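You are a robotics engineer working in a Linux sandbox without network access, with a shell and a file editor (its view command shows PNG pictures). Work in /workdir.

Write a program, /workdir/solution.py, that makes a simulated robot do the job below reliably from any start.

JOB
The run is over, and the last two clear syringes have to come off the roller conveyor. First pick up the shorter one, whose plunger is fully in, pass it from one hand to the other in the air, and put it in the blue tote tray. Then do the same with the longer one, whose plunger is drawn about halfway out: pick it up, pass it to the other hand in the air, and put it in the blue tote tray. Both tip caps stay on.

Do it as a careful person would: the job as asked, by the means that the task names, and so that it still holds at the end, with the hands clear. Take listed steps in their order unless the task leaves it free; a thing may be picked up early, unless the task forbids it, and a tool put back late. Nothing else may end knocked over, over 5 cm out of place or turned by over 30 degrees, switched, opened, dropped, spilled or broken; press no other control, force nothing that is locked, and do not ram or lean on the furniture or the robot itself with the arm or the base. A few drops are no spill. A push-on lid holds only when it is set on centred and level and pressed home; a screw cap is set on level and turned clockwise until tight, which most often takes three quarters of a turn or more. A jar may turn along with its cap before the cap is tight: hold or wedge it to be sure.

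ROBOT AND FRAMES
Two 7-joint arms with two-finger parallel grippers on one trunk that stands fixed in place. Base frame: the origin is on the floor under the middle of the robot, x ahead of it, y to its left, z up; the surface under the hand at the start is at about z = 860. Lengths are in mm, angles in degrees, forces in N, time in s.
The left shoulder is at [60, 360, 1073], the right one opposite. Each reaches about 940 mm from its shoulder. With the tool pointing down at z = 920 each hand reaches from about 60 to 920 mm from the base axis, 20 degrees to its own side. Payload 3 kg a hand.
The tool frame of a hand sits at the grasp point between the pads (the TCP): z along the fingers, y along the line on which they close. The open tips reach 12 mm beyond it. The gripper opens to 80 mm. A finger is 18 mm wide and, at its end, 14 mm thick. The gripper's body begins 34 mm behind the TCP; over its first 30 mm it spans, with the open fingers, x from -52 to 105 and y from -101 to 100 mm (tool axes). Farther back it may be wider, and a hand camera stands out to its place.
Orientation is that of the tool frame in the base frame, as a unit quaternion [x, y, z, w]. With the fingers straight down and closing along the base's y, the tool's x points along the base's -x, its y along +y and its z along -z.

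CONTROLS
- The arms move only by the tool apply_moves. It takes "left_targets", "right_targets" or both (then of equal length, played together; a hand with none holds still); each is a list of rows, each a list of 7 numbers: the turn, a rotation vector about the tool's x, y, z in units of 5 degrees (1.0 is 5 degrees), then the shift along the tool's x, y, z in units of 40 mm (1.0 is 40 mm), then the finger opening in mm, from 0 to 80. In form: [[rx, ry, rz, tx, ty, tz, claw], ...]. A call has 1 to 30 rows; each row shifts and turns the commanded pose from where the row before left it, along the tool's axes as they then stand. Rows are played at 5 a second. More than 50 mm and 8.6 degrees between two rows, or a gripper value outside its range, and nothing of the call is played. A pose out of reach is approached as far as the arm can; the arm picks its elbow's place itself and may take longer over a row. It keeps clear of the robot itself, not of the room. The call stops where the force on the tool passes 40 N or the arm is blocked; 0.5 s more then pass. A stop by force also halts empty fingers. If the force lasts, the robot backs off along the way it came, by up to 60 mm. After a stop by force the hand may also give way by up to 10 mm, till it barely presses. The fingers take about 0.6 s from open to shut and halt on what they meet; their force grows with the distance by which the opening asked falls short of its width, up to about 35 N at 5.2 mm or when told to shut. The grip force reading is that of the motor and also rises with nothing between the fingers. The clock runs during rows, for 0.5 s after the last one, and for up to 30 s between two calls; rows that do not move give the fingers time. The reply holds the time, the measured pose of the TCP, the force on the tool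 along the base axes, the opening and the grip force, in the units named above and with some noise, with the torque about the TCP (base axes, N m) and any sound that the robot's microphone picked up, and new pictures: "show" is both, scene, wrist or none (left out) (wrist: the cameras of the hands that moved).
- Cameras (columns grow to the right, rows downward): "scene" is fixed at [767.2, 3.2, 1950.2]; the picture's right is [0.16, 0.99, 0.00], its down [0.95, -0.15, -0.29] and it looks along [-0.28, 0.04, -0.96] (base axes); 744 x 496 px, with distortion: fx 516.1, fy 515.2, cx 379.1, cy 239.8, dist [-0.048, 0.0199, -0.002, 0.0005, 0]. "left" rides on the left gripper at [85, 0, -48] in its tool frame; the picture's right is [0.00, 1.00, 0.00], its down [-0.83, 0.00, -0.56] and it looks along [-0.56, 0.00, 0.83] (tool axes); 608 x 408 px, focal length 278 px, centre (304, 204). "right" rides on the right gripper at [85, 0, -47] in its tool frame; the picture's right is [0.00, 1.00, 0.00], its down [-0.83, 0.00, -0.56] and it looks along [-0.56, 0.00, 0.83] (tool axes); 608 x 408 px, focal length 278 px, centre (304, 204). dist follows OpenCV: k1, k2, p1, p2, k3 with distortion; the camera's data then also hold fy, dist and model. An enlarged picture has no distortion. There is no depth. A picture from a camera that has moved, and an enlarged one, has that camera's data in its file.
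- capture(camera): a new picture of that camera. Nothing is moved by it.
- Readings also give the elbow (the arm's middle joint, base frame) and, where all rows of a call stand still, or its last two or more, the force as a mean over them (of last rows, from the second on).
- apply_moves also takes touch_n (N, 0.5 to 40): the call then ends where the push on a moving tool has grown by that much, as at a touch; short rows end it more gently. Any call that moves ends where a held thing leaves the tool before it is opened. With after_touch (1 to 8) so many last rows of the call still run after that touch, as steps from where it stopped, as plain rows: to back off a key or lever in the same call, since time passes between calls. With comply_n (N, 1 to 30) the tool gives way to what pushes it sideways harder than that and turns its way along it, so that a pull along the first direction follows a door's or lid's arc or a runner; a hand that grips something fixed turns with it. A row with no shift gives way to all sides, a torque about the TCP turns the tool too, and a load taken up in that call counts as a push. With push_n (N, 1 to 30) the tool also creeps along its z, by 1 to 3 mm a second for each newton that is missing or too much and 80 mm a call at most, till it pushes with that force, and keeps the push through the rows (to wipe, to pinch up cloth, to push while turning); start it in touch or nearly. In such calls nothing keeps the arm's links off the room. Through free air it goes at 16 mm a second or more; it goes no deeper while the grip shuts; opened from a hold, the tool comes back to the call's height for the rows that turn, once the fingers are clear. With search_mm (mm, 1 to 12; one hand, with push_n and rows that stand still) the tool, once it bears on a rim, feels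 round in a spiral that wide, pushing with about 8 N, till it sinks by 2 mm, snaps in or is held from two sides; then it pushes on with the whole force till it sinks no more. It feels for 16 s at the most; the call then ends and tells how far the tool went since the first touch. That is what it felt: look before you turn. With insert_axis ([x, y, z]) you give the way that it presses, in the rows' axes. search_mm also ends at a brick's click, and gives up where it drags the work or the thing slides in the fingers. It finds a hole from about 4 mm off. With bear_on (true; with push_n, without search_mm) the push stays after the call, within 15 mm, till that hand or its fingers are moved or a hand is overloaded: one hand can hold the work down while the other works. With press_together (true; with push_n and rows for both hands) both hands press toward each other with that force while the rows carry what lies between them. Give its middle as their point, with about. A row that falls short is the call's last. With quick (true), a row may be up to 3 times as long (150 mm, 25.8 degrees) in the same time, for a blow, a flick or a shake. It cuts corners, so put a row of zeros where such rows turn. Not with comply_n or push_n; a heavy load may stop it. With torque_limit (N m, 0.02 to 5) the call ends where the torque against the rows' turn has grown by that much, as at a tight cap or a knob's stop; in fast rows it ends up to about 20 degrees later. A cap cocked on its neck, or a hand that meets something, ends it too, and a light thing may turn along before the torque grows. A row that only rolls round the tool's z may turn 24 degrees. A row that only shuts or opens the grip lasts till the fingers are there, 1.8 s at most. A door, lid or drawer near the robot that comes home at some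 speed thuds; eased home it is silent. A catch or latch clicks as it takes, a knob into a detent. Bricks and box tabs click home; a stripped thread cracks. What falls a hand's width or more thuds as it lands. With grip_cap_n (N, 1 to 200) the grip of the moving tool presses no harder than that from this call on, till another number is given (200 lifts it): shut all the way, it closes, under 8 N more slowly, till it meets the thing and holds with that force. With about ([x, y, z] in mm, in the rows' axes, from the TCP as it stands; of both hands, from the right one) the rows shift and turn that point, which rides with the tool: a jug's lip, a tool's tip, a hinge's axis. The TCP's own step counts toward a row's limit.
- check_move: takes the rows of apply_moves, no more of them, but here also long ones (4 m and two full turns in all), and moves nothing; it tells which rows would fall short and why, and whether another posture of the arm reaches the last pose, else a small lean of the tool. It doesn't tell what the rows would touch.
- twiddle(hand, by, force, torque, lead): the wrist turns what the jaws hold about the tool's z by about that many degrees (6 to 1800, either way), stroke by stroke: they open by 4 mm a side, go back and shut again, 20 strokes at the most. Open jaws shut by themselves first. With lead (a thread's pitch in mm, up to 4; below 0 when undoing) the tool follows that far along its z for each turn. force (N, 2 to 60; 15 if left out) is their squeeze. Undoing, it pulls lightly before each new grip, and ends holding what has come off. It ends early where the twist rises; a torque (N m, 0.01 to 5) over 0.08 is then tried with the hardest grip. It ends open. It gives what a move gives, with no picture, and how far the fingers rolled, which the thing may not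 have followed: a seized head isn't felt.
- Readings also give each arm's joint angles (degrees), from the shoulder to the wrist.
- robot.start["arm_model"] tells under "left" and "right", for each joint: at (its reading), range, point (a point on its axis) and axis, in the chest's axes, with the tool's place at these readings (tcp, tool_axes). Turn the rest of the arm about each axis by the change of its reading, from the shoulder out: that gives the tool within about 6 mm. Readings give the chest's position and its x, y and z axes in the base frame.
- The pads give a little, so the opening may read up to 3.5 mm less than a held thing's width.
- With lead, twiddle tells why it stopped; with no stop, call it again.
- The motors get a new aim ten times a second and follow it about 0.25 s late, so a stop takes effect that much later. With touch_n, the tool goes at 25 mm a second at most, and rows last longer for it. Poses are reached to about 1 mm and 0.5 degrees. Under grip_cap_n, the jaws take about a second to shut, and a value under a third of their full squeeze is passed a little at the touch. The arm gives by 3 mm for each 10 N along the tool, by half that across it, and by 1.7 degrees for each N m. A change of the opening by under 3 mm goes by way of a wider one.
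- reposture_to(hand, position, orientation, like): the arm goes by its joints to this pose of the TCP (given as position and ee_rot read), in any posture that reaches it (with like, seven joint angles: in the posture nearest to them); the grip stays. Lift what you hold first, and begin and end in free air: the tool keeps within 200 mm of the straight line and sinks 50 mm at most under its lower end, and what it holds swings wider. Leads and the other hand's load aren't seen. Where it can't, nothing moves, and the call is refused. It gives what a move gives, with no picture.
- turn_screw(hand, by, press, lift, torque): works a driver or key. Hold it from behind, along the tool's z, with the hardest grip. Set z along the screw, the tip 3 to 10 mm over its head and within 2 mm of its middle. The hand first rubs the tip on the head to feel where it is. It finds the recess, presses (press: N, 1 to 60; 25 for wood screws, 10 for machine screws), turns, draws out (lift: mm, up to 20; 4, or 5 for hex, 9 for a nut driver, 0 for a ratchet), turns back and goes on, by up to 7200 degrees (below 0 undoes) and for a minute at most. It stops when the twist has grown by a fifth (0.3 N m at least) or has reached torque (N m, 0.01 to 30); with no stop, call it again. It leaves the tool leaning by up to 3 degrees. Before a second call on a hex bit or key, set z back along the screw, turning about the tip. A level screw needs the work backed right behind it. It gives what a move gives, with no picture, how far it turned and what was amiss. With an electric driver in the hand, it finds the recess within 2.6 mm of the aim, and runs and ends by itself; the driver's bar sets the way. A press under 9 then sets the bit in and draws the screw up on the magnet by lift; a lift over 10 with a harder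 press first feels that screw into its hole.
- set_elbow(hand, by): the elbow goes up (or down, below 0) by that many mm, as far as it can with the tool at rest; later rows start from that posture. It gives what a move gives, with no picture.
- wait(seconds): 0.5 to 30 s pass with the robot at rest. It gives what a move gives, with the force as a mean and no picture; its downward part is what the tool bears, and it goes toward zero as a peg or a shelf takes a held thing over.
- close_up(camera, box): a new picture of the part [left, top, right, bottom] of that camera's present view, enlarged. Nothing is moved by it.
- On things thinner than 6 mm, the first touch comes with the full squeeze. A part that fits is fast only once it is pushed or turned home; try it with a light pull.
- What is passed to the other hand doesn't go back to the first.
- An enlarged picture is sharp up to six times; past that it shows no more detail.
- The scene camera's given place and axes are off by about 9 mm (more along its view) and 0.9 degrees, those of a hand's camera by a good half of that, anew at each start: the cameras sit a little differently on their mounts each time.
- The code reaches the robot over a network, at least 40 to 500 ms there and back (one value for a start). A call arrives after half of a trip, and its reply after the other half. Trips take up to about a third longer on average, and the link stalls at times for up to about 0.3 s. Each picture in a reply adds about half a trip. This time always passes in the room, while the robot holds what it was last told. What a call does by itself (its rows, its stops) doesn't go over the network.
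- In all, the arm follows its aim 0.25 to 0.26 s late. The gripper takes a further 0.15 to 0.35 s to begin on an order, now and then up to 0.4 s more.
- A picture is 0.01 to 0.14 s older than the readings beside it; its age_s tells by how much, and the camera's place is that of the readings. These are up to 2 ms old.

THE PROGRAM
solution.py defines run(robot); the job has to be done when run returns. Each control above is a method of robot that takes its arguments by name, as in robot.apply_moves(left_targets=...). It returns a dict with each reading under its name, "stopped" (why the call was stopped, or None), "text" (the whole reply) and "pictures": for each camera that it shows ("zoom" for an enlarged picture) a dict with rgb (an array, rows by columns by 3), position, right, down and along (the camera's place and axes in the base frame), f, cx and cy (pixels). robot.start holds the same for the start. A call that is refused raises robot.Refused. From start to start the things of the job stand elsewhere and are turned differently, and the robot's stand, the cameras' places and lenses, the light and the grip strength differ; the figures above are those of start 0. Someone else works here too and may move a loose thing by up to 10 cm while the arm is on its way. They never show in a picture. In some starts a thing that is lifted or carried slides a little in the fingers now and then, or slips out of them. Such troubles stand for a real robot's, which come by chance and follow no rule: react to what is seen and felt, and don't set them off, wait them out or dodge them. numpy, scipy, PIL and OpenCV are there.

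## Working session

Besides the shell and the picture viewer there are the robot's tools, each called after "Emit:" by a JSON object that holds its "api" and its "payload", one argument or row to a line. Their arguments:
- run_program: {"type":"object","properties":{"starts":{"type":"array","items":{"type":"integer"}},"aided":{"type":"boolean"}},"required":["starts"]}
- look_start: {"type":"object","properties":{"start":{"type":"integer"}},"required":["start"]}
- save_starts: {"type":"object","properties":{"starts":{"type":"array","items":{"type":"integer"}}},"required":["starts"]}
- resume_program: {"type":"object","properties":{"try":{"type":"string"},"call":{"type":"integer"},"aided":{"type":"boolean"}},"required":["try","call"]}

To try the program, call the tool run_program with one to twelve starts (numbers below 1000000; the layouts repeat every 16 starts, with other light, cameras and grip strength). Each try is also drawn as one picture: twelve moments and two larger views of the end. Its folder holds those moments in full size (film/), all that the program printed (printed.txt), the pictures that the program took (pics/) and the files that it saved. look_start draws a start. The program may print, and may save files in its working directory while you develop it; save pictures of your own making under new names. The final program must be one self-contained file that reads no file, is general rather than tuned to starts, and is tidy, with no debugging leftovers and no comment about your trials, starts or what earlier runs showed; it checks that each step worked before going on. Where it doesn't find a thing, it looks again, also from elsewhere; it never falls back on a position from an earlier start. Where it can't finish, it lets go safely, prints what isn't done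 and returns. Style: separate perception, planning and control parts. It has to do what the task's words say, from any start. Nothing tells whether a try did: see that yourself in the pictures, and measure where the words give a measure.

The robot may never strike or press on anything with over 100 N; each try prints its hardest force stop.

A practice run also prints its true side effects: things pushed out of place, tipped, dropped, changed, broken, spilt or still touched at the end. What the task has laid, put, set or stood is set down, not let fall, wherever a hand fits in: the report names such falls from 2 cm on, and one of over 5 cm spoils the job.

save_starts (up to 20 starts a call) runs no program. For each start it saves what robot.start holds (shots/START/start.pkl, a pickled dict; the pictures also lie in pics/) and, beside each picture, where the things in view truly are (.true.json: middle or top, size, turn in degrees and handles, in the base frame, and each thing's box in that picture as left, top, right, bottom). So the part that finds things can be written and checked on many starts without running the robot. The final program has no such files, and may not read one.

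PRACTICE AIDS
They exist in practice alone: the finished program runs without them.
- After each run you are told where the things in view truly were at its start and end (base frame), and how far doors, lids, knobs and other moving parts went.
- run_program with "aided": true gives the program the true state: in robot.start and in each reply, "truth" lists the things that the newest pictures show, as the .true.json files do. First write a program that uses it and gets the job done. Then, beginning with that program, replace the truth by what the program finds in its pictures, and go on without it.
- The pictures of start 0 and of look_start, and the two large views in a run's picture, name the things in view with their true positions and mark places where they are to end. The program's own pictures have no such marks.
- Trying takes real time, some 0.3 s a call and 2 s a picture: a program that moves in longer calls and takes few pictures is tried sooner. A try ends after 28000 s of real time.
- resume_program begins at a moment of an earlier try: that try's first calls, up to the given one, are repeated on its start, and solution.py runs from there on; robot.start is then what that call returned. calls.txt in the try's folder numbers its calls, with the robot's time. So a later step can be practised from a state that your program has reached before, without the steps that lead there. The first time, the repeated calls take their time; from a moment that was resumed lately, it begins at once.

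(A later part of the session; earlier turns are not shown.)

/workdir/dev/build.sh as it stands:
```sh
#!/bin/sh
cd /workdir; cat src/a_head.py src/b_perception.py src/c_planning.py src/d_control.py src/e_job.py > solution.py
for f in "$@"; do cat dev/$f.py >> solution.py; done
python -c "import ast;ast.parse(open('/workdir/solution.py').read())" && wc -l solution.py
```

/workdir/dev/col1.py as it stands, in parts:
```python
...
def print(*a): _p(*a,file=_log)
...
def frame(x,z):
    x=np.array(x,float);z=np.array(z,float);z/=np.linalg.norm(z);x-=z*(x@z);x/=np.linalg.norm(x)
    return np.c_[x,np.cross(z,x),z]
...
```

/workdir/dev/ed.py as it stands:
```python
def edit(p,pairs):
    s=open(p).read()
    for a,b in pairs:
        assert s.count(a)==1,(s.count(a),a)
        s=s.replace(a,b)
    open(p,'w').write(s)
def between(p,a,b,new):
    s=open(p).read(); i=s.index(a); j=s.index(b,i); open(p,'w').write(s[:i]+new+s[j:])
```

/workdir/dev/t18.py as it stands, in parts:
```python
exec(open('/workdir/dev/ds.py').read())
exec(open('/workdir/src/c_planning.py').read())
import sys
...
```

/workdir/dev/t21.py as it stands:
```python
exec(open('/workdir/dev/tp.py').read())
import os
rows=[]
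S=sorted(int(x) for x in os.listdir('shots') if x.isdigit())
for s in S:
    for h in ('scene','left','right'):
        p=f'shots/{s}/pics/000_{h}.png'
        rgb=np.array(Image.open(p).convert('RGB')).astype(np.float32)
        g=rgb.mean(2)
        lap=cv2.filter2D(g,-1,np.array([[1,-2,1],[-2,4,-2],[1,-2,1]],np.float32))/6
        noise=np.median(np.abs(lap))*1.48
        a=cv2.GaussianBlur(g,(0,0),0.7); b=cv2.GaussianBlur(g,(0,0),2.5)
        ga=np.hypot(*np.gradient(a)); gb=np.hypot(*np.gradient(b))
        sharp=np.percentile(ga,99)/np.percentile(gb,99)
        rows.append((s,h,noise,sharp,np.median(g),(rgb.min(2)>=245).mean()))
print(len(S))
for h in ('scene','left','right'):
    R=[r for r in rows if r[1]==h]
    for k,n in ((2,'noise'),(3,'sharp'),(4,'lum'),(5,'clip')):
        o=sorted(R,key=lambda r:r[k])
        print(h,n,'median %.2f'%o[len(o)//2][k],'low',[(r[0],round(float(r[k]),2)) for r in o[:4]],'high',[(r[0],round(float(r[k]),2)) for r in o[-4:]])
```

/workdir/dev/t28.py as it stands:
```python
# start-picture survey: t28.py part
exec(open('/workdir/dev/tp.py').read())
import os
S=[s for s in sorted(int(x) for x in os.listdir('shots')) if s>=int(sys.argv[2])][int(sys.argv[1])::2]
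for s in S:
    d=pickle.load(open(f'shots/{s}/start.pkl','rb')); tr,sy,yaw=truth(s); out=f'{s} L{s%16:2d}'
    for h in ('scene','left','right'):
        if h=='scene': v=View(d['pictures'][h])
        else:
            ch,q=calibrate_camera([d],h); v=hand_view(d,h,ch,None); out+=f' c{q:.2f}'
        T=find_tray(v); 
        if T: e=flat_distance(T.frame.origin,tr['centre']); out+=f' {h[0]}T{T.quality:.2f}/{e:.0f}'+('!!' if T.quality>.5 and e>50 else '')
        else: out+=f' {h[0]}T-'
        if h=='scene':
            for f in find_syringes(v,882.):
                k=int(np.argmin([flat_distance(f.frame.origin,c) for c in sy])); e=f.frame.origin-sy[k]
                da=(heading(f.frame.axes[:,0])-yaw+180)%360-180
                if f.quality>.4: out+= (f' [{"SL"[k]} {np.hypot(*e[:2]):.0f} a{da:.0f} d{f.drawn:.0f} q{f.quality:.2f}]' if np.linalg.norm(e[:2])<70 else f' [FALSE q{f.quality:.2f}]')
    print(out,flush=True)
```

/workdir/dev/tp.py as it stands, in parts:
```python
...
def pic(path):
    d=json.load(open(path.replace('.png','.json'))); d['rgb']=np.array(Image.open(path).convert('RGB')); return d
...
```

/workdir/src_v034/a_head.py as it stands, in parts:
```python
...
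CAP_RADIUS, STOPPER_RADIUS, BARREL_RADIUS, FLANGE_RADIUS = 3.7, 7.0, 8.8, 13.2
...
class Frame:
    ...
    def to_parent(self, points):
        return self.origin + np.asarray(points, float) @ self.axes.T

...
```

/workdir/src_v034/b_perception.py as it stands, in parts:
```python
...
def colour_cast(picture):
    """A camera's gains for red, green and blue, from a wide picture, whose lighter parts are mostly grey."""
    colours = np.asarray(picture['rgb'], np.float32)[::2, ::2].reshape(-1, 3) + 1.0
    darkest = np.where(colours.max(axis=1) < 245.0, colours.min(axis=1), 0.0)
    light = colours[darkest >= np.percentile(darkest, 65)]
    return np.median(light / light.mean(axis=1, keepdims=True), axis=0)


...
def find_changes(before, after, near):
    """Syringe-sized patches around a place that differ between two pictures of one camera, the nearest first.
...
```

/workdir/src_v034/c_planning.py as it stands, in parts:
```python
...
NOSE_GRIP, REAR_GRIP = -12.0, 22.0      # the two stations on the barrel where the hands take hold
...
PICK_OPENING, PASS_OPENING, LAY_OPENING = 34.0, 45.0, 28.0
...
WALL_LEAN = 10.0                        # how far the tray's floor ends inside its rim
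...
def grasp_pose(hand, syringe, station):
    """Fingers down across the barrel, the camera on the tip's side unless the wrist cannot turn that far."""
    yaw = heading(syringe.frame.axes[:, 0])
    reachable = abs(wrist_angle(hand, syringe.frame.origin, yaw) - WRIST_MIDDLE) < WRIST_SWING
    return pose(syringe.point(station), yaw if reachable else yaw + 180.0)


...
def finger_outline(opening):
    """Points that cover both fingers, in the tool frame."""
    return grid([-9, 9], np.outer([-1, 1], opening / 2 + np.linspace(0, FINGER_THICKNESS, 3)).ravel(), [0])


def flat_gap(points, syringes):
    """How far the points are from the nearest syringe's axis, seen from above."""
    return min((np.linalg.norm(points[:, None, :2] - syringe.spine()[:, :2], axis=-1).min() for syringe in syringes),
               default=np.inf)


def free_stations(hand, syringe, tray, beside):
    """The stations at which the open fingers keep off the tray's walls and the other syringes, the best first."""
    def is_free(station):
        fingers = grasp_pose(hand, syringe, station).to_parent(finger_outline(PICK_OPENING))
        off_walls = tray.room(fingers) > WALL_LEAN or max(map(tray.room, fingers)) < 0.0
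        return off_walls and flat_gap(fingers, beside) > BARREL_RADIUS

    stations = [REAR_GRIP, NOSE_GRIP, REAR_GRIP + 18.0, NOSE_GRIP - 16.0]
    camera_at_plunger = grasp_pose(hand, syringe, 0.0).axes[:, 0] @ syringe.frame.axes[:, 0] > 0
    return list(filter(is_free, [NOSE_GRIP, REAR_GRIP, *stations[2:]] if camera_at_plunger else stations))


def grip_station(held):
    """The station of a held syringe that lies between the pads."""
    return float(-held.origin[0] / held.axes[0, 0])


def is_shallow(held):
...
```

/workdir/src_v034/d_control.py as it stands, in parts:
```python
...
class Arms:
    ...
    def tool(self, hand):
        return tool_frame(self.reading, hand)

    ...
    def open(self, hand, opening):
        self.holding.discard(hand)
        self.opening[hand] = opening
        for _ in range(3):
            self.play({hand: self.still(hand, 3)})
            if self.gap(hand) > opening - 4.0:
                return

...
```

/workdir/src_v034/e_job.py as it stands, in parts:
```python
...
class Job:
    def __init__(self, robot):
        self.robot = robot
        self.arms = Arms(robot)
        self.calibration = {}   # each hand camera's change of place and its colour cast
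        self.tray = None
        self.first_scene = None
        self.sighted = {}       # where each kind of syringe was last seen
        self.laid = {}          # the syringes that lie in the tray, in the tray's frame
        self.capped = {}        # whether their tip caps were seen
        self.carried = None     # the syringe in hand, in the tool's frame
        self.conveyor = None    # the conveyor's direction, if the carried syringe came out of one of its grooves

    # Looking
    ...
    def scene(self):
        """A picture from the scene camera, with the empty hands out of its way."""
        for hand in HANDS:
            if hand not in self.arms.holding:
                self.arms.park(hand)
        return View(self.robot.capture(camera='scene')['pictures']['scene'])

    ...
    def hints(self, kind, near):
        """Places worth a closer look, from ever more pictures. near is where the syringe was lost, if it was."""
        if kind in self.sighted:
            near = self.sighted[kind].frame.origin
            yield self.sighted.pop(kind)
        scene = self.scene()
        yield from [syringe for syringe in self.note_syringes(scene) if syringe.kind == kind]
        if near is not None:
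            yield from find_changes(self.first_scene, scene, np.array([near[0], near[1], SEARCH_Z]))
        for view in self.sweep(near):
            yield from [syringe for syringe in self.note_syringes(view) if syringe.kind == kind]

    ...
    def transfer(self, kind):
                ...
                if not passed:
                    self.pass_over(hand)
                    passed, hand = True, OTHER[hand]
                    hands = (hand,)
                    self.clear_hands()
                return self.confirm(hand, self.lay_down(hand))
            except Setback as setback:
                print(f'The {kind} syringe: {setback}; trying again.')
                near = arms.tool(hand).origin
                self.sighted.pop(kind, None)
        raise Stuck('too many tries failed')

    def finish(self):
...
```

Emit:
{"api": "save_starts", "payload": {
  "starts": [560,561,562,563,564,565,566,567,568,569,570,571,572,573,574,575,576,577,578,579]
}}

```text
shots/560: start.pkl, pics/000_scene.true.json, pics/000_right.true.json, pics/000_left.true.json
shots/561: start.pkl, pics/000_scene.true.json, pics/000_right.true.json, pics/000_left.true.json
shots/562: start.pkl, pics/000_scene.true.json, pics/000_right.true.json, pics/000_left.true.json
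shots/563: start.pkl, pics/000_scene.true.json, pics/000_right.true.json, pics/000_left.true.json
shots/564: start.pkl, pics/000_scene.true.json, pics/000_right.true.json, pics/000_left.true.json
shots/565: start.pkl, pics/000_scene.true.json, pics/000_right.true.json, pics/000_left.true.json
shots/566: start.pkl, pics/000_scene.true.json, pics/000_right.true.json, pics/000_left.true.json
shots/567: start.pkl, pics/000_scene.true.json, pics/000_right.true.json, pics/000_left.true.json
shots/568: start.pkl, pics/000_scene.true.json, pics/000_right.true.json, pics/000_left.true.json
shots/569: start.pkl, pics/000_scene.true.json, pics/000_right.true.json, pics/000_left.true.json
shots/570: start.pkl, pics/000_scene.true.json, pics/000_right.true.json, pics/000_left.true.json
shots/571: start.pkl, pics/000_scene.true.json, pics/000_right.true.json, pics/000_left.true.json
shots/572: start.pkl, pics/000_scene.true.json, pics/000_right.true.json, pics/000_left.true.json
shots/573: start.pkl, pics/000_scene.true.json, pics/000_right.true.json, pics/000_left.true.json
shots/574: start.pkl, pics/000_scene.true.json, pics/000_right.true.json, pics/000_left.true.json
shots/575: start.pkl, pics/000_scene.true.json, pics/000_right.true.json, pics/000_left.true.json
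shots/576: start.pkl, pics/000_scene.true.json, pics/000_right.true.json, pics/000_left.true.json
shots/577: start.pkl, pics/000_scene.true.json, pics/000_right.true.json, pics/000_left.true.json
shots/578: start.pkl, pics/000_scene.true.json, pics/000_right.true.json, pics/000_left.true.json
shots/579: start.pkl, pics/000_scene.true.json, pics/000_right.true.json, pics/000_left.true.json
```

```bash
cd /workdir; python dev/t21.py; python - <<'E'
exec(open('/workdir/dev/tp.py').read())
import os
R=[]
for s in sorted(int(x) for x in os.listdir('shots')):
    for h in ('scene','left','right'):
        c=colour_cast(pic(f'shots/{s}/pics/000_{h}.png')); R.append((np.abs(c-[.96,.98,1.06]).max(),s,h,c.round(2).tolist()))
for r in sorted(R)[-10:]: print(r[1:3],np.round(r[3],2).tolist())
E
export OMP_NUM_THREADS=1; (timeout 500 python dev/t28.py 0 519 > /tmp/a.txt 2>&1 &  timeout 500 python dev/t28.py 1 519 >/tmp/b.txt 2>&1; wait); cat /tmp/a.txt /tmp/b.txt > /tmp/c.txt; wc -l /tmp/c.txt; python - <<'E'
import re
for l in open('/tmp/c.txt'):
    S=re.findall(r'\[([SL]) (\d+) a(-?\d+) d(\d+) q([\d.]+)\]',l)
    cq=[float(x) for x in re.findall(r' c([\d.]+)',l)]
    bad=len(S)!=2 or any((k=='S')!=(int(d)<18) or abs(int(a))>3 or float(q)<.55 for k,e,a,d,q in S) or 'FALSE' in l or '!!' in l or min(cq)<.5
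    if bad: print(l,end='')
E
```

```text
156
scene noise median 0.82 low [(536, 0.66), (317, 0.74), (357, 0.74), (301, 0.74)] high [(359, 1.07), (502, 1.07), (9, 1.07), (325, 1.07)]
scene sharp median 2.26 low [(531, 2.02), (13, 2.05), (564, 2.06), (342, 2.07)] high [(359, 2.47), (328, 2.47), (341, 2.49), (503, 2.49)]
scene lum median 123.00 low [(328, 96.0), (531, 96.67), (507, 97.67), (349, 98.0)] high [(353, 156.67), (544, 157.67), (9, 161.0), (0, 161.67)]
scene clip median 0.02 low [(317, 0.0), (322, 0.0), (328, 0.0), (342, 0.0)] high [(0, 0.1), (9, 0.12), (323, 0.12), (544, 0.13)]
left noise median 0.74 low [(555, 0.66), (324, 0.66), (1, 0.66), (11, 0.66)] high [(552, 1.07), (343, 1.15), (349, 1.15), (573, 1.15)]
left sharp median 2.20 low [(309, 1.73), (324, 1.77), (318, 1.77), (555, 1.81)] high [(564, 2.61), (330, 2.62), (349, 2.64), (500, 2.64)]
left lum median 125.67 low [(555, 90.33), (531, 100.67), (4, 101.67), (1, 102.67)] high [(534, 151.67), (309, 153.67), (573, 156.67), (0, 158.0)]
left clip median 0.00 low [(1, 0.0), (4, 0.0), (8, 0.0), (9, 0.0)] high [(343, 0.05), (323, 0.05), (349, 0.05), (345, 0.07)]
right noise median 0.82 low [(6, 0.66), (358, 0.66), (544, 0.66), (550, 0.66)] high [(307, 1.23), (354, 1.23), (579, 1.32), (525, 1.32)]
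right sharp median 2.20 low [(320, 1.8), (6, 1.82), (544, 1.83), (527, 1.83)] high [(307, 2.6), (579, 2.61), (301, 2.64), (525, 2.73)]
right lum median 117.33 low [(505, 85.67), (340, 88.67), (506, 94.33), (512, 94.33)] high [(348, 148.0), (577, 148.67), (316, 155.33), (322, 155.67)]
right clip median 0.02 low [(3, 0.0), (305, 0.0), (306, 0.0), (311, 0.0)] high [(530, 0.08), (348, 0.09), (322, 0.1), (316, 0.12)]
(346, 'left') [0.9, 0.97, 1.13]
(509, 'left') [1.03, 0.99, 0.98]
(302, 'scene') [1.04, 0.98, 0.98]
(545, 'scene') [0.87, 0.99, 1.14]
(302, 'right') [1.05, 0.97, 0.97]
(328, 'right') [1.05, 0.96, 0.99]
(535, 'right') [0.85, 0.99, 1.16]
(508, 'right') [1.13, 0.94, 0.92]
(332, 'right') [0.79, 0.99, 1.22]
(348, 'left') [0.72, 1.0, 1.28]
61 /tmp/c.txt
519 L 7 sT0.90/11 [L 14 a-1 d32 q0.69] [S 13 a-0 d0 q0.67] c0.49 lT0.44/10 c0.67 rT0.73/7
523 L11 sT0.69/11 [L 7 a-1 d30 q0.67] c0.67 lT0.51/8 c0.72 rT-
531 L 3 sT0.95/6 [S 7 a-1 d0 q0.71] [L 9 a-2 d31 q0.48] c0.48 lT0.43/12 c0.55 rT-
545 L 1 sT0.86/33 [L 26 a-0 d32 q0.76] [S 26 a-0 d1 q0.73] [FALSE q0.42] c0.61 lT0.40/6 c0.66 rT-
567 L 7 sT0.82/11 [L 15 a1 d32 q0.66] c0.64 lT0.78/5 c0.63 rT0.31/9
526 L14 sT0.94/12 [L 37 a0 d29 q0.73] [S 33 a0 d0 q0.53] c0.69 lT0.32/37 c0.70 rT0.43/5
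558 L14 sT0.59/6 [L 14 a0 d31 q0.62] c0.61 lT0.32/23 c0.65 rT-
562 L 2 sT0.54/6 [L 16 a-2 d32 q0.64] c0.67 lT0.43/5 c0.70 rT-
574 L14 sT0.65/13 [L 10 a-0 d30 q0.58] [S 7 a-0 d0 q0.55] [FALSE q0.51] c0.70 lT0.35/19 c0.65 rT0.42/4
```

```bash
cd /workdir; cat dev/drop.py dev/moved.py dev/shallow.py; ls runs | sed 's/_start.*//' | uniq -c | tr '\n' ' '; grep -l 'slipped out\|no longer where' runs/*/printed.txt | tr '\n' ' '
```

```text
# dev: injected drops
_LAY={(384,441):0,(417,414):1,(532,239):2,(585,205):3,(359,532):4,(420,385):5,(332,-46):6,(562,361):7,(576,183):8,(478,321):9,(477,450):10,(410,533):11,(339,392):12,(516,201):13,(351,486):14,(443,497):15}
# layout: (phase, which entry into the phase, which long closed call, fraction)
_PLAN={0:('carry_to_tray',1,-1,0.35),1:('carry_to_tray',1,-1,0.6),2:('pick_up',1,-1,0.5),3:('pass_over',2,1,0.5),4:('pass_over',1,1,0.95),5:('lay_down',2,1,0.3),
       6:('carry_to_tray',2,-1,0.3),7:('carry_to_tray',2,1,0.5),8:('lay_down',1,1,0.9),9:('carry_to_tray',2,-1,0.15),10:('pick_up',2,-1,0.8),11:('carry_to_tray',2,-1,0.8),
       12:('lay_down',2,2,0.5),13:('pass_over',1,1,0.3),14:('carry_to_tray',1,-1,0.45),15:('lay_down',1,1,0.1)}
_st={'phase':None,'count':{},'n':0,'done':False}
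def _p(name):
    f=getattr(Job,name)
    def g(s,*a,**k):
        _st['phase']=name; _st['count'][name]=_st['count'].get(name,0)+1; _st['n']=0
        try: return f(s,*a,**k)
        finally: _st['phase']=None
    setattr(Job,name,g)
for _k in ('pick_up','carry_to_tray','pass_over','lay_down'): _p(_k)
def _net(R):
    f=Frame(np.zeros(3),np.eye(3))
    for r in R: f=f.changed([*(r[3:6]*40),*(r[:3]*5)])
    return f.origin
class _D:
    def __init__(s,r):
        s._r=r; s.start=r.start; s.Refused=r.Refused
        p=np.array(r.start['left_position'][:2]); s.plan=_PLAN[_LAY[min(_LAY,key=lambda k:np.linalg.norm(p-k))]]
    def __getattr__(s,k): return getattr(s._r,k)
    def apply_moves(s,**kw):
        ph,cnt,nth,fr=s.plan
        keys=[k for k in kw if k.endswith('targets')]
        if not _st['done'] and _st['phase']==ph and _st['count'][ph]==cnt and len(keys)==1:
            rows=kw[keys[0]]; R=np.array(rows); d=_net(R)
            if rows[0][6]==0 and len(rows)>=4 and np.linalg.norm(d)>50:
                _st['n']+=1
                last=(ph=='pick_up') or (ph=='carry_to_tray' and s.away(d,keys[0]))
                if _st['n']==nth or (nth<0 and last):
                    _st['done']=True; k=max(int(len(rows)*fr)-2,0)
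                    new=rows[:k]+[r[:6]+[30.0] for r in rows[k:k+4]]
                    s._r.apply_moves(**{keys[0]:new})
                    r=dict(s._r.apply_moves(**{keys[0]:[[0.0]*7]*4})); r['stopped']='stopped in row 1: the held thing left the tool'
                    L('DROP',s.plan); return r
        s.last=s._r.apply_moves(**kw); return s.last
    def away(s,d,key):
        v=tool_frame(s.last,key[:-8]); end=v.to_parent(d); return 420<end[0]<610 and abs(end[1])<210 and np.linalg.norm(d)>150
def run(robot): _run(_R(_D(robot)))


# dev: stale beliefs, as if things had been moved
_mv={'n':0,'rng':None}
def _off(f,d,yaw,rng,along=None):
    a=rng.uniform(0,6.28); v=np.array([np.cos(a),np.sin(a),0]) if along is None else along*rng.choice([-1,1])
    return Frame(f.origin+v*d,turn([0,0,rng.choice([-1,1])*yaw])@f.axes)
_prep=Job.prepare
def _prepare(s):
    _prep(s); rng=_mv['rng']=np.random.default_rng(int(s.robot.start['left_position'][0]))
    s.tray=replace(s.tray,frame=_off(s.tray.frame,95,20,rng))
    for k,v in s.sighted.items(): s.sighted[k]=replace(v,frame=_off(v.frame,95,15,rng))
Job.prepare=_prepare
_pick=Job.pick_up
def _pick_up(s,hand,sy,st):
    _mv['n']+=1
    if _mv['n']==1:
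        sy=replace(sy,frame=_off(sy.frame,31.75*_mv['rng'].integers(1,4),0,_mv['rng'],np.cross(UP,sy.frame.axes[:,0])))
        _st['count']['pick_up']=_st['count'].get('pick_up',0)-1
    return _pick(s,hand,sy,st)
Job.pick_up=_pick_up


# dev: the first deepening of each syringe stops short
_dg=Job.deepen_grip; _dn=[0]
def _deepen(s,hand,rest):
    _dn[0]+=1
    return _dg(s,hand,shifted(rest,UP*(11.0 if _dn[0] in(1,3) else 0.0)))
Job.deepen_grip=_deepen
      1 002       1 003       1 004       1 005       8 006       2 007      12 008       6 009       2 010       4 011       2 012       4 013       8 014      12 015       4 016       4 017       4 018       6 019       6 020       7 021       2 022      12 023       1 024       6 025       2 026       6 027       6 028       3 033       6 034 runs/014_start2/printed.txt runs/014_start3/printed.txt runs/014_start4/printed.txt runs/014_start5/printed.txt runs/014_start7/printed.txt runs/016_start0/printed.txt runs/016_start1/printed.txt runs/016_start14/printed.txt runs/016_start9/printed.txt runs/017_start0/printed.txt runs/017_start1/printed.txt runs/017_start3/printed.txt runs/017_start9/printed.txt runs/019_start0/printed.txt runs/019_start1/printed.txt runs/019_start3/printed.txt runs/019_start5/printed.txt runs/019_start8/printed.txt runs/019_start9/printed.txt runs/020_start0/printed.txt runs/020_start1/printed.txt runs/020_start12/printed.txt runs/020_start14/printed.txt runs/020_start15/printed.txt runs/020_start5/printed.txt runs/021_start10/printed.txt runs/021_start11/printed.txt runs/021_start13/printed.txt runs/021_start2/printed.txt runs/021_start4/printed.txt runs/021_start6/printed.txt runs/021_start7/printed.txt runs/022_start10/printed.txt 
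```

```bash
cd /workdir; dev/build.sh hook drop moved
```

```text
1361 solution.py
```

Emit:
{"api": "run_program", "payload": {
  "starts": [0,3,6,9,12,14],
  "aided": true
}}

```text
start 0: the program ran to its end; ended at 334 s after 119 calls; force stops 0; side effects: none; picture: runs/038_start0/film.png
truly, at the start (base frame, mm): syringe middle [735.0, -281.0, 890.0], turned 45.0 degrees; blue tote tray middle [479.0, 257.0, 883.0], turned 58.0 degrees; syringe middle [623.0, -394.0, 890.0], turned -135.0 degrees; batch card middle [658.0, 162.0, 860.0], turned 139.0 degrees; tip cap middle [688.0, -234.0, 891.0], turned 45.0 degrees; conveyor emergency stop middle [786.0, 232.0, 951.0], slid to 0.0 (shut 0.0, open 8.0); speed dial middle [844.0, 193.0, 933.0], turned to 50.0 degrees (shut 0.0, open 100.0); syringe plunger middle [750.0, -296.0, 890.0], slid to -0.0 (shut 0.0, open 66.0); tip cap middle [577.0, -347.0, 890.0], turned -135.0 degrees
truly, at the end (base frame, mm): syringe middle [470.0, 228.0, 875.0], turned -122.0 degrees; blue tote tray middle [479.0, 257.0, 883.0], turned 58.0 degrees; syringe middle [490.0, 285.0, 875.0], turned 58.0 degrees; roller chain middle [606.0, -399.0, 879.0], slid to -0.0 (shut -4.0, open 36.0); tip cap middle [434.0, 320.0, 872.0], turned 58.0 degrees; kitchen scale tare button middle [733.0, 485.0, 879.0], slid to -0.0 (shut 0.0, open 2.0); tip cap middle [415.0, 263.0, 872.0], turned -122.0 degrees; syringe plunger middle [538.0, 256.0, 878.0], slid to 35.0 (shut 0.0, open 66.0); kitchen scale middle [711.0, 385.0, 869.0], turned 135.0 degrees; syringe plunger middle [488.0, 216.0, 876.0], slid to -0.0 (shut 0.0, open 66.0)
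truly, parts that move: conveyor emergency stop slides from 0 (shut) to 8 (open) mm: 0 at the start, 0 to 0 on the way, 0 at the end; speed dial turns from 0 (shut) to 100 (open) degrees: 50 at the start, 50 to 50 on the way, 50 at the end; syringe plunger slides from 0 (shut) to 66 (open) mm: -0 at the start, -0 to 35 on the way, -0 at the end; kitchen scale tare button slides from 0 (shut) to 2 (open) mm: -0 at the start, -0 to -0 on the way, -0 at the end; roller chain slides from -4 (shut) to 36 (open) mm: -0 at the start, -0 to -0 on the way, -0 at the end; conveyor start button slides from 0 (shut) to 4 (open) mm: -0 at the start, -0 to -0 on the way, -0 at the end; conveyor stop button slides from 0 (shut) to 4 (open) mm: -0 at the start, -0 to -0 on the way, -0 at the end; jog button slides from 0 (shut) to 4 (open) mm: -0 at the start, -0 to -0 on the way, -0 at the end
The shorter syringe: it was no longer where it had been seen; trying again.
The shorter syringe: it slipped out of the right hand; trying again.
The shorter syringe is in the tray, with its cap on.
The longer syringe is in the tray, with its cap on.

start 3: the program ran to its end; ended at 281 s after 93 calls; force stops 0; side effects: none; picture: runs/038_start3/film.png
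truly, at the start (base frame, mm): syringe middle [699.0, -387.0, 890.0], turned 45.0 degrees; blue tote tray middle [520.0, -18.0, 883.0], turned -38.0 degrees; syringe middle [588.0, -500.0, 890.0], turned -135.0 degrees; tip cap middle [653.0, -340.0, 891.0], turned 45.0 degrees; conveyor emergency stop middle [751.0, 126.0, 951.0], slid to 0.0 (shut 0.0, open 8.0); kitchen scale middle [675.0, 279.0, 869.0], turned 135.0 degrees; tip cap middle [541.0, -453.0, 890.0], turned -135.0 degrees; syringe plunger middle [714.0, -402.0, 890.0], slid to -0.0 (shut 0.0, open 66.0); line main switch middle [816.0, 191.0, 932.0], turned to 90.0 degrees (shut 0.0, open 90.0); speed dial middle [808.0, 87.0, 933.0], turned to 50.0 degrees (shut 0.0, open 100.0); kitchen scale tare button middle [697.0, 379.0, 879.0], slid to -0.0 (shut 0.0, open 2.0); roller chain middle [571.0, -505.0, 879.0], slid to -0.0 (shut -4.0, open 36.0); counter zero button middle [857.0, 158.0, 929.0], slid to -0.0 (shut 0.0, open 4.0); batch card middle [711.0, 11.0, 860.0], turned 139.0 degrees; syringe plunger middle [628.0, -540.0, 890.0], slid to 35.0 (shut 0.0, open 66.0); jog button middle [887.0, 129.0, 929.0], slid to -0.0 (shut 0.0, open 4.0)
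truly, at the end (base frame, mm): syringe middle [497.0, -9.0, 875.0], turned 145.0 degrees; blue tote tray middle [520.0, -18.0, 883.0], turned -38.0 degrees; syringe middle [523.0, 39.0, 886.0], turned 98.0 degrees; roller chain middle [571.0, -505.0, 879.0], slid to -0.0 (shut -4.0, open 36.0); kitchen scale tare button middle [697.0, 379.0, 879.0], slid to -0.0 (shut 0.0, open 2.0); kitchen scale middle [675.0, 279.0, 869.0], turned 135.0 degrees
truly, parts that move: conveyor emergency stop slides from 0 (shut) to 8 (open) mm: 0 at the start, 0 to 0 on the way, 0 at the end; syringe plunger slides from 0 (shut) to 66 (open) mm: -0 at the start, -0 to 35 on the way, -0 at the end; line main switch turns from 0 (shut) to 90 (open) degrees: 90 at the start, 90 to 90 on the way, 90 at the end; speed dial turns from 0 (shut) to 100 (open) degrees: 50 at the start, 50 to 50 on the way, 50 at the end; kitchen scale tare button slides from 0 (shut) to 2 (open) mm: -0 at the start, -0 to -0 on the way, -0 at the end; roller chain slides from -4 (shut) to 36 (open) mm: -0 at the start, -0 to -0 on the way, -0 at the end; counter zero button slides from 0 (shut) to 4 (open) mm: -0 at the start, -0 to -0 on the way, -0 at the end; jog button slides from 0 (shut) to 4 (open) mm: -0 at the start, -0 to -0 on the way, -0 at the end
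The shorter syringe: it was no longer where it had been seen; trying again.
The longer syringe: it slipped out of the right hand; trying again.
Stopped: there is no room for the fingers beside it.
The shorter syringe is in the tray, with its cap on.
Not done: the longer syringe has not been passed over and put in the tray.

start 6: the program ran to its end; ended at 562 s after 175 calls; force stops 0; side effects: none; picture: runs/038_start6/film.png
truly, at the start (base frame, mm): syringe middle [321.0, -668.0, 890.0], turned 0.0 degrees; blue tote tray middle [443.0, -262.0, 883.0], turned -119.0 degrees; syringe middle [163.0, -669.0, 890.0], turned -180.0 degrees; tip cap middle [321.0, -602.0, 891.0], turned 0.0 degrees; syringe plunger middle [321.0, -689.0, 890.0], slid to -0.0 (shut 0.0, open 66.0); tip cap middle [162.0, -603.0, 890.0], turned -180.0 degrees; batch card middle [580.0, -263.0, 860.0], turned 94.0 degrees; conveyor emergency stop middle [720.0, -342.0, 951.0], slid to 0.0 (shut 0.0, open 8.0); speed dial middle [733.0, -410.0, 933.0], turned to 50.0 degrees (shut 0.0, open 100.0); roller chain middle [147.0, -660.0, 879.0], slid to -0.0 (shut -4.0, open 36.0)
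truly, at the end (base frame, mm): syringe middle [438.0, -291.0, 875.0], turned -118.0 degrees; blue tote tray middle [443.0, -262.0, 883.0], turned -119.0 degrees; syringe middle [427.0, -510.0, 880.0], turned -78.0 degrees; syringe plunger middle [464.0, -551.0, 892.0], slid to 35.0 (shut 0.0, open 66.0); tip cap middle [384.0, -461.0, 866.0], turned -78.0 degrees; syringe plunger middle [457.0, -302.0, 876.0], slid to 0.0 (shut 0.0, open 66.0); speed dial middle [733.0, -410.0, 933.0], turned to 50.0 degrees (shut 0.0, open 100.0); conveyor emergency stop middle [720.0, -342.0, 951.0], slid to 0.0 (shut 0.0, open 8.0); tip cap middle [381.0, -259.0, 872.0], turned -118.0 degrees; batch card middle [580.0, -263.0, 860.0], turned 94.0 degrees; conveyor start button middle [818.0, -520.0, 929.0], slid to -0.0 (shut 0.0, open 4.0); conveyor stop button middle [818.0, -478.0, 929.0], slid to -0.0 (shut 0.0, open 4.0); jog button middle [818.0, -436.0, 929.0], slid to -0.0 (shut 0.0, open 4.0)
truly, parts that move: syringe plunger slides from 0 (shut) to 66 (open) mm: -0 at the start, -0 to 35 on the way, 0 at the end; conveyor emergency stop slides from 0 (shut) to 8 (open) mm: 0 at the start, 0 to 0 on the way, 0 at the end; speed dial turns from 0 (shut) to 100 (open) degrees: 50 at the start, 50 to 50 on the way, 50 at the end; roller chain slides from -4 (shut) to 36 (open) mm: -0 at the start, -0 to -0 on the way, 0 at the end; conveyor start button slides from 0 (shut) to 4 (open) mm: -0 at the start, -0 to -0 on the way, -0 at the end; conveyor stop button slides from 0 (shut) to 4 (open) mm: -0 at the start, -0 to -0 on the way, -0 at the end; jog button slides from 0 (shut) to 4 (open) mm: -0 at the start, -0 to -0 on the way, -0 at the end; syringe box lid turns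 from 0 (shut) to 125 (open) degrees: 110.2 at the start, 110.2 to 110.2 on the way, 110.2 at the end
The shorter syringe: it was no longer where it had been seen; trying again.
The longer syringe: it slipped out of the right hand; trying again.
Stopped: it was not found within reach.
The shorter syringe is in the tray, with its cap on.
Not done: the longer syringe has not been passed over and put in the tray.

start 9: the program ran to its end; ended at 366 s after 117 calls; force stops 0; side effects: none; picture: runs/038_start9/film.png
truly, at the start (base frame, mm): syringe middle [770.0, -316.0, 890.0], turned 45.0 degrees; blue tote tray middle [554.0, 79.0, 883.0], turned 149.0 degrees; syringe middle [659.0, -429.0, 890.0], turned -135.0 degrees; tip cap middle [723.0, -269.0, 891.0], turned 45.0 degrees; tip cap middle [612.0, -383.0, 890.0], turned -135.0 degrees; syringe plunger middle [785.0, -331.0, 890.0], slid to -0.0 (shut 0.0, open 66.0); batch card middle [644.0, 176.0, 860.0], turned 139.0 degrees; roller chain middle [641.0, -434.0, 879.0], slid to -0.0 (shut -4.0, open 36.0); kitchen scale middle [746.0, 350.0, 869.0], turned 135.0 degrees; syringe plunger middle [698.0, -469.0, 890.0], slid to 35.0 (shut 0.0, open 66.0); kitchen scale tare button middle [768.0, 450.0, 879.0], slid to -0.0 (shut 0.0, open 2.0); conveyor emergency stop middle [822.0, 197.0, 951.0], slid to 0.0 (shut 0.0, open 8.0)
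truly, at the end (base frame, mm): syringe middle [581.0, 75.0, 875.0], turned -30.0 degrees; blue tote tray middle [554.0, 79.0, 883.0], turned 149.0 degrees; syringe middle [534.0, 104.0, 875.0], turned 148.0 degrees; roller chain middle [641.0, -434.0, 879.0], slid to -0.0 (shut -4.0, open 36.0); kitchen scale tare button middle [768.0, 450.0, 879.0], slid to -0.0 (shut 0.0, open 2.0)
truly, parts that move: syringe plunger slides from 0 (shut) to 66 (open) mm: -0 at the start, -0 to 35 on the way, 0 at the end; roller chain slides from -4 (shut) to 36 (open) mm: -0 at the start, -0 to -0 on the way, -0 at the end; kitchen scale tare button slides from 0 (shut) to 2 (open) mm: -0 at the start, -0 to -0 on the way, -0 at the end; conveyor emergency stop slides from 0 (shut) to 8 (open) mm: 0 at the start, 0 to 0 on the way, 0 at the end; speed dial turns from 0 (shut) to 100 (open) degrees: 50 at the start, 50 to 50 on the way, 50 at the end; conveyor start button slides from 0 (shut) to 4 (open) mm: -0 at the start, -0 to -0 on the way, -0 at the end; line main switch turns from 0 (shut) to 90 (open) degrees: 90 at the start, 90 to 90 on the way, 90 at the end; counter zero button slides from 0 (shut) to 4 (open) mm: -0 at the start, -0 to -0 on the way, -0 at the end
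The shorter syringe: it was no longer where it had been seen; trying again.
The longer syringe: it slipped out of the right hand; trying again.
The shorter syringe is in the tray, with its cap on.
The longer syringe is in the tray, with its cap on.

start 12: the program ran to its end; ended at 381 s after 122 calls; force stops 0; side effects: syringe was dropped, not set down; syringe was let fall 14 cm into its place; picture: runs/038_start12/film.png
truly, at the start (base frame, mm): syringe middle [735.0, -281.0, 890.0], turned 45.0 degrees; blue tote tray middle [429.0, 172.0, 882.0], turned -142.0 degrees; syringe middle [623.0, -394.0, 890.0], turned -135.0 degrees; tip cap middle [688.0, -234.0, 891.0], turned 45.0 degrees; batch card middle [619.0, 202.0, 860.0], turned 139.0 degrees; tip cap middle [577.0, -347.0, 890.0], turned -135.0 degrees; conveyor emergency stop middle [786.0, 232.0, 951.0], slid to 0.0 (shut 0.0, open 8.0)
truly, at the end (base frame, mm): syringe middle [407.0, 149.0, 875.0], turned -141.0 degrees; blue tote tray middle [429.0, 171.0, 882.0], turned -142.0 degrees; syringe middle [443.0, 198.0, 875.0], turned 39.0 degrees; roller chain middle [606.0, -399.0, 879.0], slid to -0.0 (shut -4.0, open 36.0); kitchen scale tare button middle [733.0, 485.0, 879.0], slid to -0.0 (shut 0.0, open 2.0); kitchen scale middle [711.0, 385.0, 869.0], turned 135.0 degrees; tip cap middle [403.0, 250.0, 872.0], turned 39.0 degrees
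truly, parts that move: conveyor emergency stop slides from 0 (shut) to 8 (open) mm: 0 at the start, 0 to 0 on the way, 0 at the end; kitchen scale tare button slides from 0 (shut) to 2 (open) mm: -0 at the start, -0 to -0 on the way, -0 at the end; roller chain slides from -4 (shut) to 36 (open) mm: -0 at the start, -0 to -0 on the way, -0 at the end; syringe plunger slides from 0 (shut) to 66 (open) mm: 35 at the start, -0 to 35 on the way, 0 at the end; syringe box lid turns from 0 (shut) to 125 (open) degrees: 110.2 at the start, 110.2 to 110.2 on the way, 110.2 at the end; speed dial turns from 0 (shut) to 100 (open) degrees: 50 at the start, 50 to 50 on the way, 50 at the end; conveyor start button slides from 0 (shut) to 4 (open) mm: -0 at the start, -0 to -0 on the way, -0 at the end; line main switch turns from 0 (shut) to 90 (open) degrees: 90 at the start, 90 to 90 on the way, 90 at the end
The shorter syringe: it was no longer where it had been seen; trying again.
The longer syringe: it slipped out of the left hand; trying again.
The shorter syringe is in the tray, with its cap on.
The longer syringe is in the tray, with its cap on.

start 14: the program ran to its end; ended at 361 s after 123 calls; force stops 0; side effects: none; picture: runs/038_start14/film.png
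truly, at the start (base frame, mm): syringe middle [664.0, -351.0, 890.0], turned 45.0 degrees; blue tote tray middle [348.0, 177.0, 882.0], turned 88.0 degrees; syringe middle [553.0, -465.0, 890.0], turned -135.0 degrees; conveyor emergency stop middle [716.0, 161.0, 951.0], slid to 0.0 (shut 0.0, open 8.0); batch card middle [696.0, -17.0, 860.0], turned 139.0 degrees; speed dial middle [773.0, 122.0, 933.0], turned to 50.0 degrees (shut 0.0, open 100.0); line main switch middle [781.0, 226.0, 932.0], turned to 90.0 degrees (shut 0.0, open 90.0); tip cap middle [617.0, -305.0, 891.0], turned 45.0 degrees; counter zero button middle [822.0, 194.0, 929.0], slid to -0.0 (shut 0.0, open 4.0); jog button middle [851.0, 164.0, 929.0], slid to -0.0 (shut 0.0, open 4.0); kitchen scale tare button middle [662.0, 414.0, 879.0], slid to -0.0 (shut 0.0, open 2.0); kitchen scale middle [640.0, 315.0, 869.0], turned 135.0 degrees; conveyor stop button middle [881.0, 134.0, 929.0], slid to -0.0 (shut 0.0, open 4.0); conveyor start button middle [911.0, 105.0, 929.0], slid to -0.0 (shut 0.0, open 4.0)
truly, at the end (base frame, mm): syringe middle [353.0, 144.0, 875.0], turned -91.0 degrees; blue tote tray middle [348.0, 177.0, 882.0], turned 89.0 degrees; syringe middle [339.0, 209.0, 875.0], turned 89.0 degrees; roller chain middle [535.0, -470.0, 879.0], slid to -0.0 (shut -4.0, open 36.0); kitchen scale tare button middle [662.0, 414.0, 879.0], slid to -0.0 (shut 0.0, open 2.0); kitchen scale middle [640.0, 315.0, 869.0], turned 135.0 degrees; syringe plunger middle [395.0, 209.0, 878.0], slid to 35.0 (shut 0.0, open 66.0)
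truly, parts that move: conveyor emergency stop slides from 0 (shut) to 8 (open) mm: 0 at the start, 0 to 0 on the way, 0 at the end; speed dial turns from 0 (shut) to 100 (open) degrees: 50 at the start, 50 to 50 on the way, 50 at the end; line main switch turns from 0 (shut) to 90 (open) degrees: 90 at the start, 90 to 90 on the way, 90 at the end; counter zero button slides from 0 (shut) to 4 (open) mm: -0 at the start, -0 to -0 on the way, -0 at the end; jog button slides from 0 (shut) to 4 (open) mm: -0 at the start, -0 to -0 on the way, -0 at the end; kitchen scale tare button slides from 0 (shut) to 2 (open) mm: -0 at the start, -0 to -0 on the way, -0 at the end; conveyor stop button slides from 0 (shut) to 4 (open) mm: -0 at the start, -0 to -0 on the way, -0 at the end; conveyor start button slides from 0 (shut) to 4 (open) mm: -0 at the start, -0 to -0 on the way, -0 at the end
The shorter syringe: it was no longer where it had been seen; trying again.
The shorter syringe: it slipped out of the right hand; trying again.
The shorter syringe is in the tray, with its cap on.
The longer syringe is in the tray, with its cap on.
```

```bash
cd /workdir; cat dev/show.py; for s in 3 6; do sed -n '/DROP/,$p' runs/038_start$s/log.txt | grep -v 'truth tray\|truth at \[4[39][78]\|apply . n[0-9]* t.*} *$' | sed 's/ g[0-9.]* F\[.*E\[[^]]*\]//; s/{.hand.*}//' | cut -c1-200 | head -44; done
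```

```text
exec(open('/workdir/dev/ds.py').read())
d=sys.argv[1]; ns=[int(a) for a in sys.argv[2:]]; out=[]
for n,g,v,r,h in shots(d):
    if n in ns: out.append(draw(v,r['pictures'][h]['rgb'],[refit_lying(v,s) for s in find_syringes(v,882)],1))
if len(out)%2: out.append(out[0]*0)
Image.fromarray(np.vstack([np.hstack(out[i:i+2]) for i in range(0,len(out),2)])).save('/tmp/m.png')
DROP ('pass_over', 2, 1, 0.5)
83 apply r n14 t243.6 p[ 529.9  -18.  1051. ]  STOP stopped in row 1: the held thing left the tool 
!! pass_over it slipped out of the right hand
84 apply r n3 t245.3 p[ 529.9  -18.  1051. ]   
85 apply r n7 t247.6 p[ 528.7 -135.5 1124.5]   
86 repos r n0 t250.0 p[ 469.5 -520.6 1190.2]   
## locate longer [right left] [ 529.9  -18.  1051. ]
87 capture {'camera': 'scene'}
   = find_syringes [<[524.8  40.  880.5] yaw9 p0 d36 q0.63> <[500.4 -15.5 886.9] yaw-126 p0 d0 q0.54>]
88 repos r n0 t264.0 p[ 512.    38.1 1079.8]   
89 apply r n3 t265.4 p[ 510.9   39.3 1013.5]   
   truth at [523.0, 39.0, 886.0] 98.0 84
   = find_syringes [<[526.6  39.3 882.6] yaw10 p0 d32 q0.76>]
   = refit_lying <[525.8  39.2 884.1] yaw10 p-3 d32 q0.80>
   = free_stations []
!! transfer there is no room for the fingers beside it
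## finish
91 apply r n3 t278.1 p[ 512.9   38.6 1080.3]   
92 repos r n0 t281.0 p[ 469.8 -520.5 1189.9]   
DROP ('carry_to_tray', 2, -1, 0.3)
84 apply r n20 t215.3 p[ 412.9 -482.1  985.1]  STOP stopped in row 1: the held thing left the tool 
85 apply r n3 t216.9 p[ 412.9 -482.1  985.1]   
## locate longer [right left] [ 412.9 -482.1  985.1]
86 apply r n4 t218.2 p[ 413.2 -482.6 1078.5]   
87 repos r n0 t220.1 p[ 469.9 -520.5 1190.2]   
88 capture {'camera': 'scene'}
   = find_syringes [<[ 458.  -304.2  877.1] yaw-29 p0 d0 q0.75>]
   = find_changes [<[ 444.8 -315.2  882. ] yaw149 p0 d0 q0.00> <[ 444.8 -315.2  882. ] yaw-31 p0 d0 q0.00> <[ 336.9 -672.1  882. ] yaw90 p0 d0 q0.00> <[ 336.9 -672.1  882. ] yaw-90 p0 d0 q0.00> <[ 184
89 repos r n0 t235.3 p[ 455.5 -321.6 1080.1]   
90 apply r n3 t236.4 p[ 457.3 -320.7 1017.4]   
   truth at [427.0, -510.0, 880.0] -78.0 102
   = find_strays [<[ 439.5 -291.8  884.2] yaw-29 p4 d5 q0.90>]
92 apply r n3 t243.6 p[ 457.5 -319.9 1077.2]   
93 repos r n0 t248.6 p[ 434.  -308.5 1079.8]   
94 apply r n3 t249.8 p[ 431.2 -309.7 1016.8]   
   truth at [427.0, -510.0, 880.0] -78.0 102
   = find_strays [<[ 437.7 -292.4  882.2] yaw-28 p-3 d0 q0.96>]
96 apply r n3 t257.2 p[ 433.4 -309.9 1081.4]   
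97 repos r n0 t262.1 p[ 336.5 -685.  1079.8]   
98 apply r n3 t263.3 p[ 335.9 -686.  1018.5]   
   truth at [427.0, -510.0, 880.0] -78.0 102
   = find_strays [<[ 355.4 -652.8  875.2] yaw-87 p-16 d0 q0.69> <[ 322.4 -667.7  885.5] yaw92 p-5 d42 q0.30> <[ 375.  -691.8  882.8] yaw-84 p-5 d43 q0.09>]
100 apply r n3 t270.4 p[ 336.  -686.  1078.2]   
101 repos r n0 t275.4 p[ 336.5 -659.1 1079.8]   
102 apply r n3 t276.6 p[ 337.9 -658.2 1017.3]   
   truth at [427.0, -510.0, 880.0] -78.0 102
   = find_strays [<[ 316.2 -662.6  880.3] yaw93 p-9 d0 q0.61> <[ 355.2 -662.3  878.5] yaw89 p-9 d0 q0.42> <[ 335.1 -661.4  866. ] yaw-106 p1 d55 q0.27> <[ 376.1 -681.9  876. ] yaw-84 p-15 d48 q0.10>]
104 apply r n3 t283.6 p[ 337.9 -658.2 1080.5]   
105 reposture_to REFUSED it found no way there; nothing moved
106 apply r n28 t288.4 p[ 223.6 -456.2 1033.2]   
107 reposture_to REFUSED it found no way there; nothing moved
   truth at [427.0, -510.0, 880.0] -78.0 102
   = find_strays [<[ 173.  -336.7  878. ] yaw89 p-2 d55 q0.12> <[ 207.8 -361.8  876.8] yaw73 p-3 d41 q0.11> <[ 155.2 -407.2  903.6] yaw94 p-2 d49 q0.09>]
109 apply r n2 t295.5 p[ 221.  -456.4 1079.7]   
110 reposture_to REFUSED it found no way there; nothing moved
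111 apply r n21 t298.9 p[ 210.  -419.  1054.9]   
112 repos r n0 t299.7 p[ 209.9 -418.8 1054.9]   
   truth at [427.0, -510.0, 880.0] -78.0 102
   = find_strays [<[ 187.1 -369.7  866.8] yaw89 p1 d17 q0.14> <[ 202.3 -338.4  877.3] yaw-90 p2 d51 q0.03>]
114 apply r n1 t306.0 p[ 210.7 -419.6 1079.9]   
115 repos r n0 t310.0 p[ 659.2 -642.6 1080. ]   
116 apply r n3 t311.1 p[ 655.3 -643.4 1018.7]   
   truth at [427.0, -510.0, 880.0] -78.0 102
```

```bash
cd /workdir; python dev/show.py runs/038_start3 90 >/dev/null; cp /tmp/m.png /tmp/m1.png; python - <<'E'
from PIL import Image
import numpy as np,glob
a=np.array(Image.open('/tmp/m1.png'))[:,:608]
f=sorted(glob.glob('/workdir/runs/038_start6/pics/*scene.png'))[-1]; print(f)
b=np.array(Image.open(f).convert('RGB'))[40:448,60:668]
Image.fromarray(np.hstack([a,b])).save('/tmp/m.png')
E
```

```text
/workdir/runs/038_start6/pics/112_scene.png
```

View /tmp/m.png

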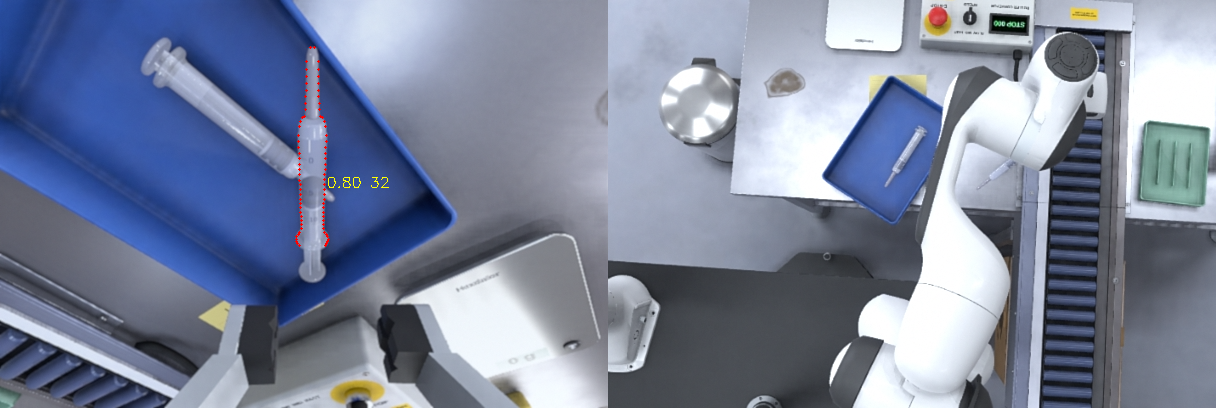

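```bash
cd /workdir; python - <<'E'
import sys; sys.path.insert(0,'dev')
from ed import *
between('src/c_planning.py','def free_stations(','def grip_station(','''def free_stations(hand, syringe, tray, beside):
    """The stations at which the open fingers keep off the tray's walls and the other syringes, the best first.

    If other syringes are close to all of them, the one with the most room is given.
    """
    stations = [REAR_GRIP, NOSE_GRIP, REAR_GRIP + 18.0, NOSE_GRIP - 16.0]
    if grasp_pose(hand, syringe, 0.0).axes[:, 0] @ syringe.frame.axes[:, 0] > 0:
        stations[:2] = NOSE_GRIP, REAR_GRIP
    room = {}
    for station in stations:
        fingers = grasp_pose(hand, syringe, station).to_parent(finger_outline(PICK_OPENING))
        if tray.room(fingers) > WALL_LEAN or max(map(tray.room, fingers)) < 0.0:
            room[station] = flat_gap(fingers, beside)
    return [station for station in room if room[station] > BARREL_RADIUS] or sorted(room, key=room.get)[-1:]


''')
edit('src/e_job.py',[
('''        self.carried = None     # the syringe in hand, in the tool's frame
''','''        self.carried = None     # the syringe in hand, in the tool's frame
        self.fallen = None      # where it would lie if it has just fallen straight down
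'''),
('''        if near is not None:
            yield from find_changes(''','''        if self.fallen:
            yield self.fallen
        if near is not None:
            yield from find_changes('''),
('''                near = arms.tool(hand).origin
                self.sighted.pop(kind, None)
''','''                near = arms.tool(hand).origin
                self.sighted.pop(kind, None)
                self.fallen = self.landing_place(setback.hand) if isinstance(setback, Slip) else None
'''),
])
E
grep -n "Setback" src/d_control.py
```

```text
10:class Setback(Exception):
57:            raise Setback(f'it slipped out of the {lost.pop()} hand')
76:                raise Setback(f'the {hand} hand met something on its way')
78:            raise Setback(f'the {hand} hand could not reach {goal.origin.round()}')
```

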